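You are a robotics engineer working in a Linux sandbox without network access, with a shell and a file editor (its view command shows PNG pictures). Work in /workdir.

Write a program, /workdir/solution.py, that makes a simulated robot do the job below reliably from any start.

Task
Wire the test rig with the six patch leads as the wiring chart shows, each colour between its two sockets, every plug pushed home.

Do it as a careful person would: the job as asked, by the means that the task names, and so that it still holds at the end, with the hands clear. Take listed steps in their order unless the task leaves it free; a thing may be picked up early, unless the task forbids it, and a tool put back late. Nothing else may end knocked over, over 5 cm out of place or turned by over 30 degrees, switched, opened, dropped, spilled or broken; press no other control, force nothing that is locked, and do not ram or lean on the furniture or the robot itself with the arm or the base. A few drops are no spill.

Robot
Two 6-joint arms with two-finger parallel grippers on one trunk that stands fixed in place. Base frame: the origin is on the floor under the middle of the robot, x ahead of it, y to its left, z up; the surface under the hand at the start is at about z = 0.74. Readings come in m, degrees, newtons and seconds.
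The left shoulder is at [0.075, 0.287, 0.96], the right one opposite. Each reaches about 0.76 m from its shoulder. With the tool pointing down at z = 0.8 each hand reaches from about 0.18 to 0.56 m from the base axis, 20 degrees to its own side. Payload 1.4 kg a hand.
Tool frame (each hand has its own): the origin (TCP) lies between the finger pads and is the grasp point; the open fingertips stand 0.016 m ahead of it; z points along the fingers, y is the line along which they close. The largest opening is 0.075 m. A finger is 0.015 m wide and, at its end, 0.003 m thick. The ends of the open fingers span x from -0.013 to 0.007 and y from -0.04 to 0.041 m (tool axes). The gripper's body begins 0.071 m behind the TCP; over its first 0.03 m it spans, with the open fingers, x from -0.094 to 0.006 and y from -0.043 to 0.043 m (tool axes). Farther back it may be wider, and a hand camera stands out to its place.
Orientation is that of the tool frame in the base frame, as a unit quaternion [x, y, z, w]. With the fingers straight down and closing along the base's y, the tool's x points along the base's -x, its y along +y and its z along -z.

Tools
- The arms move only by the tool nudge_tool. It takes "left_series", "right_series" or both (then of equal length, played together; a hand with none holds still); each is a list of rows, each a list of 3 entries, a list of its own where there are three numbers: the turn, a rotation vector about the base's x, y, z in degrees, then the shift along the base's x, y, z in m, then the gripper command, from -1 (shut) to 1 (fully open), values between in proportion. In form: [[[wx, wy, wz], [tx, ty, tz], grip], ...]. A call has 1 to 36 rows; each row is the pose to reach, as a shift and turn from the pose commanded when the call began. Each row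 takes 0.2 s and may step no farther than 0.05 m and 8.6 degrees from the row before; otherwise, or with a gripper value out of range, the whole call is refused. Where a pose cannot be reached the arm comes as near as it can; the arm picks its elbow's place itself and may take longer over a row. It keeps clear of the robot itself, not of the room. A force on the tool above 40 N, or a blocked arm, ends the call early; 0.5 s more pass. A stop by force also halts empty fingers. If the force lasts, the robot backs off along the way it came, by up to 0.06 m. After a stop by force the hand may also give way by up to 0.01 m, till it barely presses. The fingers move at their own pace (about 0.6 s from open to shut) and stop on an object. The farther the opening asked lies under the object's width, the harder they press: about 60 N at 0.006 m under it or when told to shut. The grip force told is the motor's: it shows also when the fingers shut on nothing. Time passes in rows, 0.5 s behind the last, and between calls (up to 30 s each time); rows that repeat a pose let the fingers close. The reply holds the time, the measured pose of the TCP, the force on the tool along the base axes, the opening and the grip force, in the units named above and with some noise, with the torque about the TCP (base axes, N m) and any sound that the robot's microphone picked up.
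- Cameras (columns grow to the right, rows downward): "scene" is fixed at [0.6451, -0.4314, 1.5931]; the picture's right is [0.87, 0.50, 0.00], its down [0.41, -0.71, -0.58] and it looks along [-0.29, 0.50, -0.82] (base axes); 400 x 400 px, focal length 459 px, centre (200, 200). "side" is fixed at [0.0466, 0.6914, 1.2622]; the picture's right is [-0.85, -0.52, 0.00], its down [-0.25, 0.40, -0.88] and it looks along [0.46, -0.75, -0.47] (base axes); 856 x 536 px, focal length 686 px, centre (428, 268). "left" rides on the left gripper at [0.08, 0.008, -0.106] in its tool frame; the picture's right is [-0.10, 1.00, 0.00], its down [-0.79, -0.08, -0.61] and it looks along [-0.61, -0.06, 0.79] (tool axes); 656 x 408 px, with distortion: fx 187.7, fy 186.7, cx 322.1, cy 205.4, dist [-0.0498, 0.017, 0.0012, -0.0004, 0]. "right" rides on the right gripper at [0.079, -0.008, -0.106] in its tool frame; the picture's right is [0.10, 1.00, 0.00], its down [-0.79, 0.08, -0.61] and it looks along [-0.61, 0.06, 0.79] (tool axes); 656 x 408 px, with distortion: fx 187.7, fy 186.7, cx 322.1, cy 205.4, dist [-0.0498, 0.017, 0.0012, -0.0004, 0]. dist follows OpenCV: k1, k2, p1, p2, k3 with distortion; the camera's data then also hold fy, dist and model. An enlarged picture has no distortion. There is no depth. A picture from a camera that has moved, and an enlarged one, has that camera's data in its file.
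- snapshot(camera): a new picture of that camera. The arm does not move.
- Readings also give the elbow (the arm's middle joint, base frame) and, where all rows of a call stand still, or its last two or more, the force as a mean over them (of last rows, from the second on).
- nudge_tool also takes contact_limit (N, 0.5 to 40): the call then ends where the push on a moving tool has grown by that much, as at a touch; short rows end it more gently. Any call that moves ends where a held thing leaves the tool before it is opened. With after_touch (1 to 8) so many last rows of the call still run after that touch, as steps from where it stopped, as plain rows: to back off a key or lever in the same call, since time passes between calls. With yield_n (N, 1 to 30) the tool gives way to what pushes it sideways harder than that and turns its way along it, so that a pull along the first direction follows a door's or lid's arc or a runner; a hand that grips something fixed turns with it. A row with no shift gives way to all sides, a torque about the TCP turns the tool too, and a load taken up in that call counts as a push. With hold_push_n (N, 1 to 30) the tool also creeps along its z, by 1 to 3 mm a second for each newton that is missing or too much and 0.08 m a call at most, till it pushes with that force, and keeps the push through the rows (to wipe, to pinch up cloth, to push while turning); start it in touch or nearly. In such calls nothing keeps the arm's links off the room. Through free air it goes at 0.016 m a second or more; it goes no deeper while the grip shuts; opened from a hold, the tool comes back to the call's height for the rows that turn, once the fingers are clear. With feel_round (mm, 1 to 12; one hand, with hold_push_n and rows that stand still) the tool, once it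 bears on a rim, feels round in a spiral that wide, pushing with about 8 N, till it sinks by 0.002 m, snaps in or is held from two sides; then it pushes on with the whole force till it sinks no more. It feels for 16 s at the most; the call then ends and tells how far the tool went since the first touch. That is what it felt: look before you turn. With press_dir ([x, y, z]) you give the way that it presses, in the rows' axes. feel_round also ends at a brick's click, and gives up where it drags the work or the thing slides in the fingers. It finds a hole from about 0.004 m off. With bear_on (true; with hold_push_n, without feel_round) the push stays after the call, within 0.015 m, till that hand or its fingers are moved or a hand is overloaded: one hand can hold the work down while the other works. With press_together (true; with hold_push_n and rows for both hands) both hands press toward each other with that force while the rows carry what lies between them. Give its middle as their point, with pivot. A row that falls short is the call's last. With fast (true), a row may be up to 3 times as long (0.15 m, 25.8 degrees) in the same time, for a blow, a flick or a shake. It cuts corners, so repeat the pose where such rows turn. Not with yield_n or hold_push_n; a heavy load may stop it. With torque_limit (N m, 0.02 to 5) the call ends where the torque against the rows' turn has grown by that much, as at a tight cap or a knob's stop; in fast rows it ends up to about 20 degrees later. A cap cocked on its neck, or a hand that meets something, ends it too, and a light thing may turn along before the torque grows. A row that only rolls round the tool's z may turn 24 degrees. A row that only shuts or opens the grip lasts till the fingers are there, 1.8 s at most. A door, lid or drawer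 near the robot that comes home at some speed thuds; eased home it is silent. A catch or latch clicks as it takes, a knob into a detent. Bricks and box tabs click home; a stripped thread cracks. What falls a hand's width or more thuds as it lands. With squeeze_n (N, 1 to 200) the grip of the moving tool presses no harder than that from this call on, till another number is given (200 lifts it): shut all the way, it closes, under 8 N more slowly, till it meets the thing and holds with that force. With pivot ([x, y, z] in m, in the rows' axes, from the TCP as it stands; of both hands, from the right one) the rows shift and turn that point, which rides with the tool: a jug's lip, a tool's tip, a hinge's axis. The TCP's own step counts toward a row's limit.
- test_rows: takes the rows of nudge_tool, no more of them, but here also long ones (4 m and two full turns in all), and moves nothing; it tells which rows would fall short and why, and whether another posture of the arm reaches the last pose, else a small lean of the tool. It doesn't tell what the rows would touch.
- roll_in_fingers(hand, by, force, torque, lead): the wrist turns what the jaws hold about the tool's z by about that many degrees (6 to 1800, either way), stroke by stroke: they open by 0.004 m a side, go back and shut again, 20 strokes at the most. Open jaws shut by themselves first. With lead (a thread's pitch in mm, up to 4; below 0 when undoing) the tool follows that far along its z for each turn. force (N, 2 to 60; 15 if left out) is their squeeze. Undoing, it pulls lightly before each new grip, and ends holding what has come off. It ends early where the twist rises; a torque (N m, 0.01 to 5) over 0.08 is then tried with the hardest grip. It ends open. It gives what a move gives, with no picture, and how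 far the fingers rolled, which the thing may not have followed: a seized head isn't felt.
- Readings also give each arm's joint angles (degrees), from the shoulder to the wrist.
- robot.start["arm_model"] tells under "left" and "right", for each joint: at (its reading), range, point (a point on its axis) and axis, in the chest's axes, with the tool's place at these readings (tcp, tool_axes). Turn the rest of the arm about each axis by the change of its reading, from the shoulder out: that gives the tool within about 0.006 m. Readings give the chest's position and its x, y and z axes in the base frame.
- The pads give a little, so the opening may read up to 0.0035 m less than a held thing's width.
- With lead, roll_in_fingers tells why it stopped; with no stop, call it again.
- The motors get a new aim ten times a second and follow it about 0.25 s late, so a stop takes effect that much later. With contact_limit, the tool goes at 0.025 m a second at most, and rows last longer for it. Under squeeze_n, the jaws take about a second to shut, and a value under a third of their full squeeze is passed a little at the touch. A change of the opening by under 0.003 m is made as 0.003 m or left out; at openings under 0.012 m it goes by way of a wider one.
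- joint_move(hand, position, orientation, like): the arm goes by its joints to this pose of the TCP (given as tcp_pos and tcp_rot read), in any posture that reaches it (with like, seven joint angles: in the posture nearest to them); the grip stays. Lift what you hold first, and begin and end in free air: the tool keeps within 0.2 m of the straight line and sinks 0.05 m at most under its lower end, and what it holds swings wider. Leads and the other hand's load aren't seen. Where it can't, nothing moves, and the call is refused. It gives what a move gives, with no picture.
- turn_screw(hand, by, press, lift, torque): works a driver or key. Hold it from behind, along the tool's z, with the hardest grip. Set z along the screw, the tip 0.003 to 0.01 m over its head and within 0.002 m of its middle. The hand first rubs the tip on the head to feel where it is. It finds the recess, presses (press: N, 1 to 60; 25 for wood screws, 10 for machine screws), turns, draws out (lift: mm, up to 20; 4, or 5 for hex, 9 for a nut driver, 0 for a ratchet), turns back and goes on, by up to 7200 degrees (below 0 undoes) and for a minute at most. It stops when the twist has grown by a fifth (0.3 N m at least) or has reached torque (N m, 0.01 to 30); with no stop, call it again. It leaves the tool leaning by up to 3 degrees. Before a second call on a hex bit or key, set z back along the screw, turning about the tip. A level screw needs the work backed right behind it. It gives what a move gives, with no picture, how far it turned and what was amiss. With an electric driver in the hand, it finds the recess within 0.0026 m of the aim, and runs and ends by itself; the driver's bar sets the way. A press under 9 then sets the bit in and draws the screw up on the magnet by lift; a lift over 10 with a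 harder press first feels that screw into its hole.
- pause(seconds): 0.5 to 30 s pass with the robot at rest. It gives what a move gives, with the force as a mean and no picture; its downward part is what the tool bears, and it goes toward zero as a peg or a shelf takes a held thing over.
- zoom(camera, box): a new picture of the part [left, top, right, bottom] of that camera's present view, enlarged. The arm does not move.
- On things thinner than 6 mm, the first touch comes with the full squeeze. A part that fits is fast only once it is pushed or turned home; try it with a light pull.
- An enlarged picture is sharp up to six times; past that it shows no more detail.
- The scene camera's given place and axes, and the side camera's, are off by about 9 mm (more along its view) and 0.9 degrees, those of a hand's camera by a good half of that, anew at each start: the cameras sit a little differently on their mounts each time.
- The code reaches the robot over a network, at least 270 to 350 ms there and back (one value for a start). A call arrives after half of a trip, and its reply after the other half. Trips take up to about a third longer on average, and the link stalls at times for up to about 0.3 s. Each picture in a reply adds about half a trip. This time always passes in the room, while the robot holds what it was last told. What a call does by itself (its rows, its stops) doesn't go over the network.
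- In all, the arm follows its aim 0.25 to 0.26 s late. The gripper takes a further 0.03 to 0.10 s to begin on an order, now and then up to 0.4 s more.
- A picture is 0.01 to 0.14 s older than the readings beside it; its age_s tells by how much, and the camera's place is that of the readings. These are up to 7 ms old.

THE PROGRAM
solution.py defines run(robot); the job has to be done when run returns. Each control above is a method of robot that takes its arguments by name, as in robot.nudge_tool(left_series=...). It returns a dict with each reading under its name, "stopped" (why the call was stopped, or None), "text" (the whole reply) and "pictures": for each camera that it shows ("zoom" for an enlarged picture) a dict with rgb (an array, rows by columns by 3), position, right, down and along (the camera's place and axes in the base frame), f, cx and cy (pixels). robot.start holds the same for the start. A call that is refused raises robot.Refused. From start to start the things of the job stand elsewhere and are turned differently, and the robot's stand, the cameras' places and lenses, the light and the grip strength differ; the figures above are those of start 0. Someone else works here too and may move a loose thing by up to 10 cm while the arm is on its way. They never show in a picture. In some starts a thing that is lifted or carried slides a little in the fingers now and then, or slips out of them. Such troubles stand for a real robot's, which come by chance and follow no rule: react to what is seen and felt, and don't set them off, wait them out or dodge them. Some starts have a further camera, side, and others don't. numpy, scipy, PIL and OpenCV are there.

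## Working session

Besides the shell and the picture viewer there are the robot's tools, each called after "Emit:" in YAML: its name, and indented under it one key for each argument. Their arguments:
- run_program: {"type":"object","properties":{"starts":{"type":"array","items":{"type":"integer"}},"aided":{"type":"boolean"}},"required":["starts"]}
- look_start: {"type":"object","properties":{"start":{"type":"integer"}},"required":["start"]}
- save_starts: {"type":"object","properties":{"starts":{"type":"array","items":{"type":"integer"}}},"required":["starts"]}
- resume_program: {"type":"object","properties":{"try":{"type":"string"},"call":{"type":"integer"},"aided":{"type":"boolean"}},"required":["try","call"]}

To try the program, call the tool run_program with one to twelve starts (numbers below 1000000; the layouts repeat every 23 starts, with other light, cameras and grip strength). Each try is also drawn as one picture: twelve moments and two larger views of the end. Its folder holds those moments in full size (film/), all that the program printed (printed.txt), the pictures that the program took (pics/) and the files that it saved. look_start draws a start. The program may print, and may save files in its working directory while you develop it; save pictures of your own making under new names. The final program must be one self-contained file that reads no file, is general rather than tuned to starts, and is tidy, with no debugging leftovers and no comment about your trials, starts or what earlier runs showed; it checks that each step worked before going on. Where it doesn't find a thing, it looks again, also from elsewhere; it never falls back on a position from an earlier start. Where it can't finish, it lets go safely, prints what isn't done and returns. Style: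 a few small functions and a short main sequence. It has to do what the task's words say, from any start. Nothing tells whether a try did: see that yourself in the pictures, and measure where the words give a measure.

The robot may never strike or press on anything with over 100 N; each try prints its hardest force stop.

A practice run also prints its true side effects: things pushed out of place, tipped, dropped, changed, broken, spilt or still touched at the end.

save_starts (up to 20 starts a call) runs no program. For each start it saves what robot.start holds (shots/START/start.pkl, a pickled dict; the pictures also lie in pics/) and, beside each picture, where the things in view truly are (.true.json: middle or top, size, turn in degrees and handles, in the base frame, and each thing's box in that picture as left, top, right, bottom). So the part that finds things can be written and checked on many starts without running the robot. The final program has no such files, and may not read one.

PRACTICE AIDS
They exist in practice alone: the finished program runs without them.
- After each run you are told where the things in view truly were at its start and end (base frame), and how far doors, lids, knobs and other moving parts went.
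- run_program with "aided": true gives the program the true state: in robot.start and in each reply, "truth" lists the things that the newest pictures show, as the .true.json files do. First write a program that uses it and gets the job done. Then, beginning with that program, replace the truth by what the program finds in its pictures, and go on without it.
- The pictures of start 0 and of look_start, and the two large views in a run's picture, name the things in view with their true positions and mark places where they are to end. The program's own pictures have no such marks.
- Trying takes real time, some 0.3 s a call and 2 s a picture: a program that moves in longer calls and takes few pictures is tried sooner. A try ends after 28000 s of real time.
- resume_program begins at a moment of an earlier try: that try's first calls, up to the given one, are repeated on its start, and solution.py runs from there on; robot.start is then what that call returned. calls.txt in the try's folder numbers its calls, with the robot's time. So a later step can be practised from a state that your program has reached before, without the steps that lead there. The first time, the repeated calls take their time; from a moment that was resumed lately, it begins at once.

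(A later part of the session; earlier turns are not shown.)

View /workdir/v/a.png

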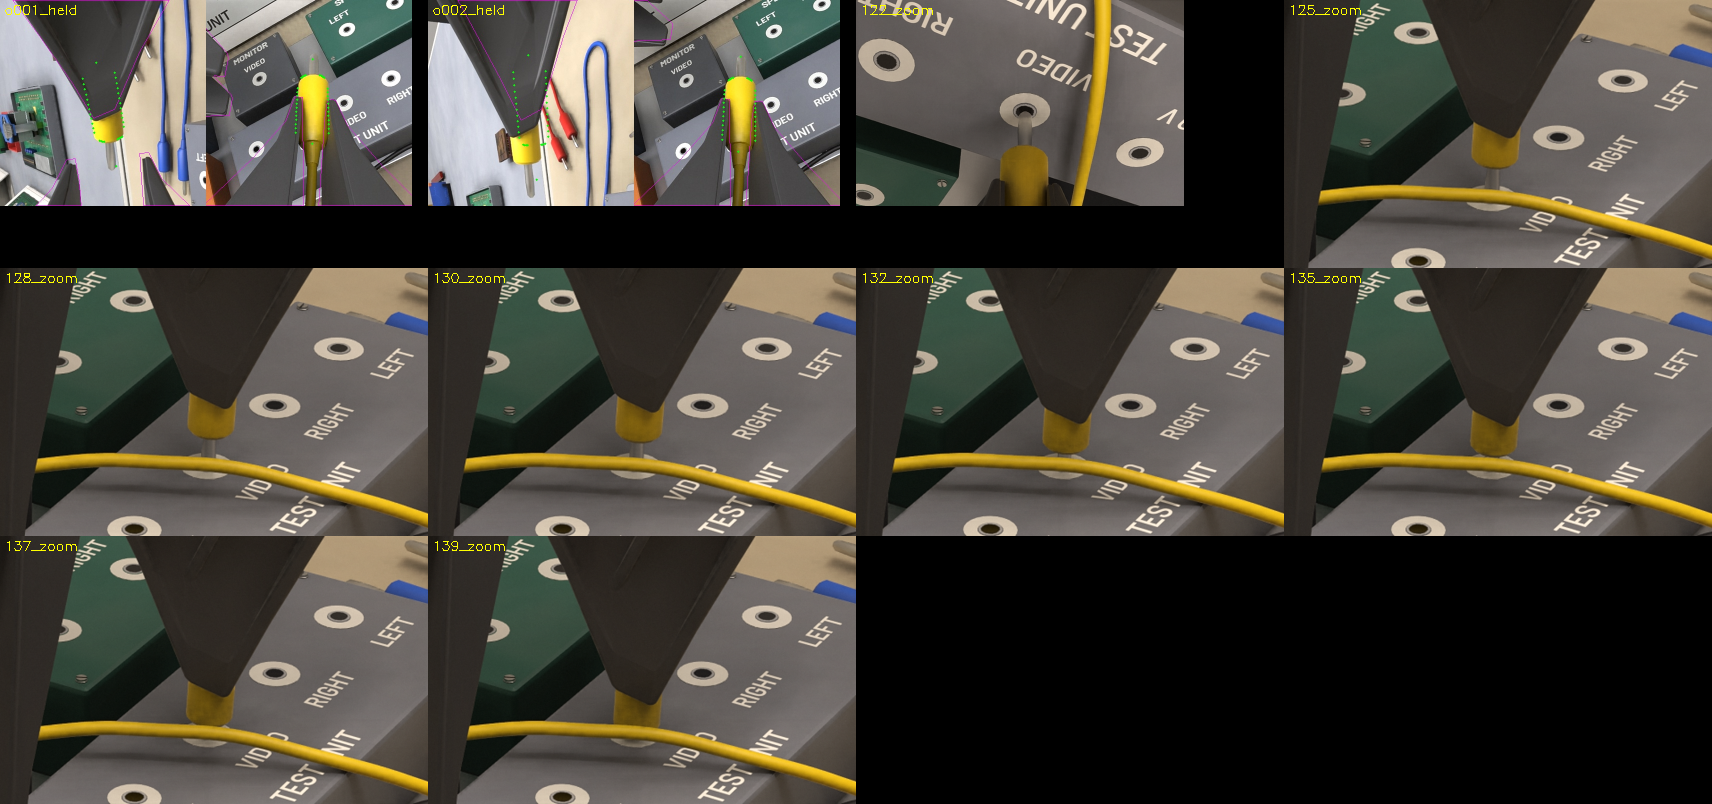

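```bash
cd /workdir; cat dev/p1.py
```

```text
import functools
import itertools

import cv2
import numpy as np
from scipy.optimize import least_squares
from scipy.spatial.transform import Rotation

X, Y, Z = np.eye(3)
SIDE = {"left": 1, "right": -1}
OTHER = {"left": "right", "right": "left"}

# The arms: link lengths, the TCP as seen from the wrist, joint ranges and the joints' dead bands.
UPPER_ARM, FOREARM, WRIST, ELBOW_BEND = 0.264, 0.2523, 0.074, 13.77
LINKS = (0 * X, 0.02 * X, UPPER_ARM * Z, FOREARM * Z, WRIST * Z, 0 * X)
HINGES = (Z, Y, Y, Y, -X, Z)
TOOL = np.array([0.044, 0.0, 0.1663])
JOINT_MIN = np.array([-148, -88, 25, -88, -88, -118])
JOINT_MAX = np.array([148, 118, 175, 88, 88, 118])
DEAD_BAND = np.array([0.25, 0.75, 0.5, 0.5, 0.3, 0.35])
BACKLASH = np.array([0.15, 0.05, 0.01, 0.03, 0.05, 0.045])
GEAR_GIVE = np.array([0.0, 0.045, 0.04, 0.53, 0.87, 0.0])
FULL_OPENING = 0.075
HAND_CORNERS = np.array([[0.005, 0.0, 0.016], [-0.094, -0.043, -0.071], [-0.094, 0.043, -0.071], [0.11, 0.0, -0.1]])

# What is unknown of an arm, with its usual size: joint zeros (degrees), the shift (mm) and turn
# (degrees) of the camera on its mount, and the shift and tilt of the arm's base.
ERROR_SPREAD = np.array([1.5, 0.6, 0.6, 1.5, 2.0, 1.5] + [4.0] * 3 + [0.35] * 3 + [0.7, 2.0, 0.7] + [0.4, 1.0, 0.01])

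# The rig: its sockets in the plane of the box tops, x away from the robot and y to the left.
SOCKETS = {
    "supply +": (0.064, 0.178), "supply -": (0.064, 0.142), "monitor video": (0.064, 0.056),
    "speaker left": (0.064, -0.030), "speaker right": (0.064, -0.074),
    "ammeter in": (0.0, 0.178), "ammeter out": (0.0, 0.142), "5 V": (0.0, 0.078), "0 V": (0.0, 0.039),
    "video": (0.0, 0.0), "right": (0.0, -0.039), "left": (0.0, -0.078),
}
SOCKET_POINTS = np.array([(x, y, 0.0) for x, y in SOCKETS.values()])
RIG_MIDDLE = np.array([0.032, 0.05, 0.0])
RIG_HEIGHT = 0.036
TABLE_GUESS = 0.74
GREY_PATCH = np.array([[(x, y, 0.0) for y in (-0.058, -0.02, 0.02, 0.058)] for x in (-0.006, 0.0, 0.006, 0.012)])
GREY_PATCH_COLOUR = np.array([0.53, 0.54, 0.58])


# ---------------------------------------------------------------- geometry

def dot(a, b):
    return np.sum(a * b, axis=-1)


def unit(v):
    return np.asarray(v, float) / np.linalg.norm(v, axis=-1, keepdims=True)


def heading(degrees):
    return np.multiply.outer(np.cos(np.radians(degrees)), X) + np.multiply.outer(np.sin(np.radians(degrees)), Y)


def turn(degrees):
    return Rotation.from_rotvec(degrees, degrees=True).as_matrix()


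def turn_between(start, end):
    return Rotation.from_matrix(end @ start.T).as_rotvec(degrees=True)


def axes(x, z):
    return np.column_stack([x, np.cross(z, x), z])


def leaning(yaw, lean):
    """Tool axes with the camera's side toward yaw, the fingers tipped from straight down toward it by lean."""
    c, s = np.cos(np.radians(lean)), np.sin(np.radians(lean))
    return axes(c * heading(yaw) + s * Z, s * heading(yaw) - c * Z)


def arm_base(hand):
    return np.array([0.06, 0.3 * SIDE[hand], 0.96])


def inverse_kinematics(hand, place, rot):
    wrist, along, across = place - rot @ TOOL - arm_base(hand), rot[..., 2], rot[..., 0]
    swing = np.arctan2(wrist[..., 1], wrist[..., 0])
    out, side = heading(np.degrees(swing)), heading(np.degrees(swing) + 90)
    pitch = np.arctan2(dot(along, out), -along[..., 2]) - np.pi / 2
    u, v = dot(wrist, out) - 0.02 - WRIST * np.cos(pitch), wrist[..., 2] - WRIST * np.sin(pitch)
    bend = np.arccos(np.clip((u * u + v * v - UPPER_ARM ** 2 - FOREARM ** 2) / (2 * UPPER_ARM * FOREARM), -1, 1))
    rise = np.arctan2(v, u) + np.arctan2(FOREARM * np.sin(bend), UPPER_ARM + FOREARM * np.cos(bend))
    unrolled = np.sin(pitch)[..., None] * out - np.cos(pitch)[..., None] * Z
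    roll = np.arctan2(dot(np.cross(unrolled, across), along), dot(unrolled, across))
    angles = [swing, np.pi / 2 - rise, bend, rise - bend - pitch, np.arcsin(dot(along, side).clip(-1, 1)), roll]
    return np.degrees(np.stack(angles, -1)) + [0, 0, ELBOW_BEND, -ELBOW_BEND, 0, 0]


def chain(hand, joints):
    """The tool's place and axes, and each joint's place and axis, for one or many sets of joint angles."""
    angles = joints - np.array([0, 0, ELBOW_BEND, -ELBOW_BEND, 0, 0])
    place, rot, points, hinges = arm_base(hand) + 0 * angles[..., :3], np.eye(3), [], []
    for j, (link, hinge) in enumerate(zip(LINKS, HINGES)):
        place = place + rot @ link
        rot = rot @ turn(angles[..., j, None] * hinge)
        points.append(place)
        hinges.append(rot @ hinge)
    return place + rot @ TOOL, rot, np.stack(points, -2), np.stack(hinges, -2)


def forward_kinematics(hand, joints):
    return chain(hand, joints)[:2]


def levers(hand, joints, point, force):
    """The torque about each joint of a force at a point."""
    points, hinges = chain(hand, joints)[2:]
    return dot(np.cross(point[..., None, :] - points, force), hinges)


def sag(hand, joints):
    """How far each joint gives under the arm's own weight, beyond what it reads."""
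    place, rot, points, hinges = chain(hand, joints)
    masses = ((1.3, points[..., 1:3, :].mean(axis=-2), 1), (1.0, points[..., 2:4, :].mean(axis=-2), 2),
              (0.45, points[..., 3, :], 2), (0.4, points[..., 4, :], 3), (0.9, place + rot @ [-0.04, 0.0, -0.09], 5))
    return GEAR_GIVE * sum(dot(np.cross(middle[..., None, :] - points, -9.8 * mass * Z), hinges) * (np.arange(6) <= last)
                           for mass, middle, last in masses)


def joint_margin(hand, place, rot):
    joints = inverse_kinematics(hand, place, rot)
    return np.minimum(joints - JOINT_MIN, JOINT_MAX - joints).min(axis=-1)


def carried(points, place, rot):
    """Points given in the tool's axes, in the base frame, for one or many poses of the tool."""
    return place[..., None, :] + points @ np.swapaxes(rot, -1, -2)


class View:
    """A picture with the place and axes of the camera that took it."""

    def __init__(self, picture, place=None, rot=None):
        self.picture, self.rgb, self.focal = picture, picture["rgb"], picture["f"]
        self.centre = np.array([picture["cx"], picture["cy"]]) - 0.5
        self.place = np.asarray(picture["position"]) if place is None else place
        self.rot = np.column_stack([picture["right"], picture["down"], picture["along"]]) if rot is None else rot

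    def pixels(self, points):
        local = (points - self.place) @ self.rot
        return self.centre + self.focal * local[..., :2] / np.maximum(local[..., 2:], 1e-3)

    def sample(self, image, points):
        at = self.pixels(points).astype(np.float32)
        return cv2.remap(image, at[..., 0], at[..., 1], cv2.INTER_LINEAR)


def grid(middle, half_x, half_y, step, rot=np.eye(3)):
    xs, ys = (np.arange(-round(h / step), round(h / step) + 1) * step for h in (half_x, half_y))
    return middle + xs[:, None, None] * rot[:, 0] + ys[None, :, None] * rot[:, 1]


# ---------------------------------------------------------------- finding the rig

def ring_match(view, points, step):
    """How much the picture looks like a socket's white ring at each point of a level grid."""
    radius = np.linalg.norm(grid(np.zeros(3), 0.009, 0.009, step), axis=2)
    ring = cv2.GaussianBlur(((radius > 0.0032) & (radius < 0.007)).astype(np.float32), (0, 0), 0.7)
    grey = view.sample(view.rgb, points).min(axis=2).astype(np.float32)
    return np.pad(cv2.matchTemplate(grey, ring, cv2.TM_CCOEFF_NORMED), len(ring) // 2)


def match_pattern(found):
    """Pairs (socket, found ring) of the largest set of rings that lies like the rig's sockets."""
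    rings, sockets, best = found @ [1, 1j, 0], SOCKET_POINTS @ [1, 1j, 0], []
    for i, j in itertools.combinations(range(len(sockets)), 2):
        if abs(sockets[j] - sockets[i]) < 0.1:
            continue
        scale = (rings[None] - rings[:, None]) / (sockets[j] - sockets[i])
        for a, b in np.argwhere(abs(scale - 1) < 0.45):
            gaps = abs((rings[a] + scale[a, b] * (sockets - sockets[i]))[:, None] - rings)
            pairs = [(k, gap.argmin()) for k, gap in enumerate(gaps) if gap.min() < 0.007]
            best = max(best, pairs, key=len)
    return best


def resect(view, points, pixels):
    """The view moved to where it shows the points at these pixels."""
    def moved(change):
        return View(view.picture, view.place + change[:3], turn(change[3:] * 100) @ view.rot)
    return moved(least_squares(lambda change: (moved(change).pixels(points) - pixels).ravel(), np.zeros(6),
                               loss="soft_l1", f_scale=0.1).x)


def ring_middle(view, near, rot=np.eye(3)):
    """The exact middle of the socket's ring near this point, and how well it matches."""
    step = 0.00025
    points = grid(near, 0.013, 0.013, step, rot)
    match = ring_match(view, points, step)
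    i, j = np.clip(np.unravel_index(match.argmax(), match.shape), 1, len(match) - 2)
    shift = [0.5 * (a - c) / min(a + c - 2 * b, -1e-6) for a, b, c in (match[i - 1:i + 2, j], match[i, j - 1:j + 2])]
    return points[i, j] + step * rot[:, :2] @ shift, match[i, j]


def view_in_rig(view, near):
    """The view with its place and axes in the rig's own frame, or None if too few sockets show."""
    points = grid(near, 0.2, 0.32, 0.001)
    match = ring_match(view, points, 0.001)
    found = points[(match == cv2.dilate(match, np.ones((11, 11)))) & (match > 0.6)]
    pairs = match_pattern(found)
    if len(pairs) < 8:
        return None
    sockets, rings = SOCKET_POINTS[[k for k, _ in pairs]], found[[k for _, k in pairs]]
    inside = View(view.picture, view.place - rings.mean(axis=0) + sockets.mean(axis=0), view.rot)
    inside = resect(inside, sockets, view.pixels(rings))
    middles, matches = map(np.array, zip(*(ring_middle(inside, socket) for socket in sockets)))
    clear = matches > 0.87
    if clear.sum() < 6 or np.ptp(sockets[clear, 0]) == 0:
        return None
    return resect(inside, sockets[clear], inside.pixels(middles[clear]))


# ---------------------------------------------------------------- the robot

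class Arm:
    """One arm: what was last commanded and read, and the errors between its readings and its true pose."""

    def __init__(self, name, start):
        self.name, self.lens = name, start["pictures"][name]
        self.reading, self.slack, self.errors = None, np.zeros(6), np.zeros(len(ERROR_SPREAD))
        self.casts, self.plug = [], None
        self.read(start)
        self.command, self.opening = self.reading, self.width
        place, rot = forward_kinematics(name, self.reading)
        camera = View(self.lens)
        self.mount = rot.T @ (camera.place - place), rot.T @ camera.rot

    def read(self, reply):
        rot = Rotation.from_quat(reply[self.name + "_tcp_rot"]).as_matrix()
        reading = inverse_kinematics(self.name, np.array(reply[self.name + "_tcp_pos"]), rot)
        if self.reading is not None:
            self.slack = np.clip(self.slack + (reading - self.reading) / BACKLASH.clip(0.1), -1, 1)
        self.reading, self.width = reading, reply[self.name + "_grip_width"]

    def loaded(self, reading):
        return reading + sag(self.name, reading) - BACKLASH * self.slack

    def tool(self, joints, errors):
        place, rot = forward_kinematics(self.name, joints + errors[:6])
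        base, tilt = arm_base(self.name), turn(errors[15:])
        return base + errors[12:15] / 1000 + (place - base) @ tilt.T, tilt @ rot

    def camera(self, joints, errors):
        place, rot = self.tool(joints, errors)
        return place + rot @ (self.mount[0] + errors[6:9] / 1000), rot @ turn(errors[9:12]) @ self.mount[1]

    def pose(self):
        return self.tool(self.loaded(self.reading), self.errors)

    def pose_at(self, readings):
        return self.tool(readings + sag(self.name, readings), self.errors)

    def joints_for(self, place, rot):
        """The readings at which the tool truly has this pose."""
        base, tilt = arm_base(self.name), turn(self.errors[15:])
        joints = inverse_kinematics(self.name, base + (place - base - self.errors[12:15] / 1000) @ tilt, tilt.T @ rot)
        return joints - self.errors[:6] - sag(self.name, joints - self.errors[:6])

    def margin(self, place, rot):
        """How many degrees the joints are from their ends at this pose."""
        joints = inverse_kinematics(self.name, place, rot) - self.errors[:6]
        return np.minimum(joints - JOINT_MIN, JOINT_MAX - joints).min(axis=-1)

    def route(self, place, rot, count, detour=0 * Z):
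        """Poses along a line to this pose, bulging by the detour, with the wrist turning as its joints allow."""
        parts = np.arange(1, count + 1)[:, None] / count
        start, bulge = self.pose()[0], np.minimum(1, 4 * np.minimum(parts, 1 - parts))
        rots = self.pose_at(self.reading + parts * (self.joints_for(place, rot) - self.reading))[1]
        return start + parts * (place - start) + bulge * detour, rots

    def commands(self, places, rots):
        """Joint commands for these poses that allow for the joints' friction and play."""
        way = self.joints_for(places, rots)
        last_step = way[-1] - (way[-2] if len(way) > 2 else self.reading - BACKLASH * self.slack)
        lead = np.clip(3 * last_step * max(1, len(way) / 3), -DEAD_BAND - BACKLASH, DEAD_BAND + BACKLASH)
        fading = np.clip(1 - 2 * np.arange(1, len(way) + 1)[:, None] / len(way), 0, 1)
        return list(way + lead + fading * (self.command - self.reading - lead))

    def joints_of(self, picture):
        camera = View(picture)
        rot = camera.rot @ self.mount[1].T
        return self.loaded(inverse_kinematics(self.name, camera.place - rot @ self.mount[0], rot))

    def row(self, joints, opening):
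        (start, start_rot), (place, rot) = (forward_kinematics(self.name, q) for q in (self.command, joints))
        return [turn_between(start_rot, rot).tolist(), (place - start).tolist(), 2 * opening / FULL_OPENING - 1]

    def gentle(self, path, step):
        places, rots = forward_kinematics(self.name, np.array([self.command] + path))
        turns = Rotation.from_matrix(rots[1:] @ np.swapaxes(rots[:-1], 1, 2)).magnitude()
        return np.linalg.norm(np.diff(places, axis=0), axis=1).max() <= step and np.degrees(turns.max()) <= 8.2


class Bench:
    """The robot at the bench: moves, pictures, and the rig's place."""

    def __init__(self, robot):
        self.robot = robot
        self.arms = {name: Arm(name, robot.start) for name in SIDE}
        self.sightings, self.rig = [], None

    def play(self, paths, **options):
        """Runs the arms through lists of joint commands of equal length."""
        count = len(next(iter(paths.values())))
        for first in range(0, count, 36):
            parts = {self.arms[name]: path[first:first + 36] for name, path in paths.items()}
            series = {arm.name + "_series": [arm.row(q, arm.opening) for q in part] for arm, part in parts.items()}
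            self.reply = self.robot.nudge_tool(**series, **options)
            for arm in self.arms.values():
                arm.read(self.reply)
            for arm, part in parts.items():
                arm.command = arm.reading if self.reply["stopped"] else part[-1]
            if notes(self.reply): log("NOTE", self.reply["time"], notes(self.reply))
            if self.reply["stopped"]:
                return False
        return True

    def follow(self, routes, step):
        """Runs the arms along routes, which give a wanted number of poses, in rows no longer than the step."""
        for count in itertools.count(1):
            paths = {name: self.arms[name].commands(*route(count)) for name, route in routes.items()}
            if count > 100 or all(self.arms[name].gentle(path, step) for name, path in paths.items()):
                return self.play(paths)

    def move(self, step=0.04, detour=0 * Z, **goals):
        """Takes the named hands straight to their poses."""
        return self.follow({name: functools.partial(self.arms[name].route, *goal, detour=detour)
                            for name, goal in goals.items()}, step)

    def settle(self, name, place, rot, within=0.001, step=0.01):
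        """Moves a hand to a pose and corrects it till it is there."""
        for _ in range(4):
            self.move(step, **{name: (place, rot)})
            at, at_rot = self.arms[name].pose()
            if np.linalg.norm(carried(0.02 * Z, at, at_rot) - carried(0.02 * Z, place, rot)) < within:
                return True
        return False

    def grip(self, name, opening, **options):
        arm = self.arms[name]
        arm.opening = opening
        self.play({name: [arm.command] * 2}, **options)
        return arm.width

    def look(self, name, point, half):
        """An enlarged picture from a hand's camera, reaching this far to each side of the point."""
        arm = self.arms[name]
        whole = View(arm.lens, *arm.camera(arm.loaded(arm.reading), arm.errors))
        size = np.array(whole.rgb.shape[1::-1])
        reach = np.clip(whole.focal * half / max((point - whole.place) @ whole.rot[:, 2], 0.05), 34, size[1] / 2)
        middle = np.clip(whole.pixels(point), reach, size - reach)
        box = np.round([*(middle - reach), *(middle + reach)]).astype(int).tolist()
        picture = self.robot.zoom(camera=name, box=box)["pictures"]["zoom"]
        if arm.casts:
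            picture["rgb"] = (picture["rgb"] / np.median(arm.casts, axis=0)).astype(np.float32)
        return View(picture, *arm.camera(arm.joints_of(picture), arm.errors))

    def from_rig(self, points):
        return points @ turn(self.rig[3] * Z).T + self.rig[:3]

    def sight_rig(self, name, near, half):
        view = view_in_rig(self.look(name, near, half), near)
        if view is None:
            return False
        arm = self.arms[name]
        joints = arm.joints_of(view.picture)
        self.sightings.append((arm, joints, view.place, view.rot))
        grey = np.median(view.sample(view.rgb, GREY_PATCH), axis=(0, 1)) / GREY_PATCH_COLOUR
        arm.casts.append(grey / grey[1] * (np.median(arm.casts, axis=0) if arm.casts else 1))
        if self.rig is None:
            place, rot = arm.camera(joints, arm.errors)
            yaw = turn_between(view.rot, rot)[2]
            self.rig = np.r_[place - rot @ view.rot.T @ view.place, yaw]
        return True

    def calibrate(self):
        """Fits the rig's place and both arms' errors to all sightings of the rig."""
        seen = {arm: [np.array(column) for column in zip(*(s[1:] for s in self.sightings if s[0] is arm))]
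                for arm in self.arms.values()}

        def misfit(values):
            rig_rot, parts = turn(values[3] * Z), []
            for (arm, columns), errors in zip(seen.items(), values[4:].reshape(2, -1)):
                parts.append(errors / ERROR_SPREAD)
                if columns:
                    joints, seen_place, seen_rot = columns
                    place, rot = arm.camera(joints, errors)
                    gap = place + 0.13 * rot[..., 2] - (seen_place + 0.13 * seen_rot[..., 2]) @ rig_rot.T - values[:3]
                    twist = Rotation.from_matrix(rot @ np.swapaxes(rig_rot @ seen_rot, 1, 2)).as_rotvec(degrees=True)
                    parts += [np.arcsinh(gap.ravel() / 0.0008) * 2, np.arcsinh(twist.ravel() / 0.14) * 2]
            return np.concatenate(parts + [[(values[2] - TABLE_GUESS - RIG_HEIGHT) / 0.002]])

        fit = least_squares(misfit, np.concatenate([self.rig] + [arm.errors for arm in seen]), method="lm")
        self.rig = fit.x[:4]
        for arm, errors in zip(seen, fit.x[4:].reshape(2, -1)):
            arm.errors = errors
        return np.sqrt(np.mean(fit.fun ** 2))


def parked(name):
    return np.array([0.3, 0.32 * SIDE[name], 0.98]), leaning(180, 0)


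def looking_at(point, rot, distance):
    """The tool's pose that has the point in its camera's view, clear of the fingers."""
    return point - rot @ (np.array([0.08, 0.0, -0.106]) + distance * unit([-0.25, 0.0, 0.97])), rot


def above_things(place, rot, level):
    """Whether the fingertips, the gripper's body and the camera all stay above this level."""
    return (place + HAND_CORNERS @ rot.T)[:, 2].min() > level


def survey_poses(arm, point, count):
    """Poses that see the point from postures as unlike each other as can be."""
    poses = []
    for yaw, lean, tilt, distance in itertools.product(range(0, 360, 15), range(-45, 31, 15), (-22, 0, 22), (0.24, 0.31)):
        place, rot = looking_at(point, leaning(yaw, lean) @ turn(tilt * X), distance)
        corners = place + HAND_CORNERS @ rot.T
        if joint_margin(arm.name, place, rot) > 6 and corners[:, 2].min() > 0.85 and corners[:, 0].max() < point[0] + 0.1:
            poses.append((place, rot))
    joints, chosen = np.array([arm.joints_for(*pose) for pose in poses]), [arm.reading]
    for _ in range(count):
        gaps = np.linalg.norm((joints[:, None] - chosen) * [1.5, 1, 1, 1, 1, 0.6], axis=2)
        chosen.append(joints[gaps.min(axis=1).argmax()])
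    chosen = sorted(chosen[1:], key=lambda q: q[5] * SIDE[arm.name])
    return [arm.pose_at(q) for q in chosen]


def survey_rig(bench):
    """Finds the rig, then looks at it from several sides with each hand to learn the arms' errors."""
    near = np.array([0.48, 0.03, TABLE_GUESS + RIG_HEIGHT])
    for name, side in SIDE.items():
        bench.grip(name, 0.0)
        bench.move(**{OTHER[name]: parked(OTHER[name])})
        bench.move(**{name: looking_at(near, leaning(180 - side * 20, -20), 0.34)})
        if bench.sight_rig(name, near, 0.22):
            near = bench.from_rig(RIG_MIDDLE)
        for pose in survey_poses(bench.arms[name], near, 7):
            bench.move(**{name: pose})
            bench.sight_rig(name, near, 0.14)
    return bench.calibrate()
```

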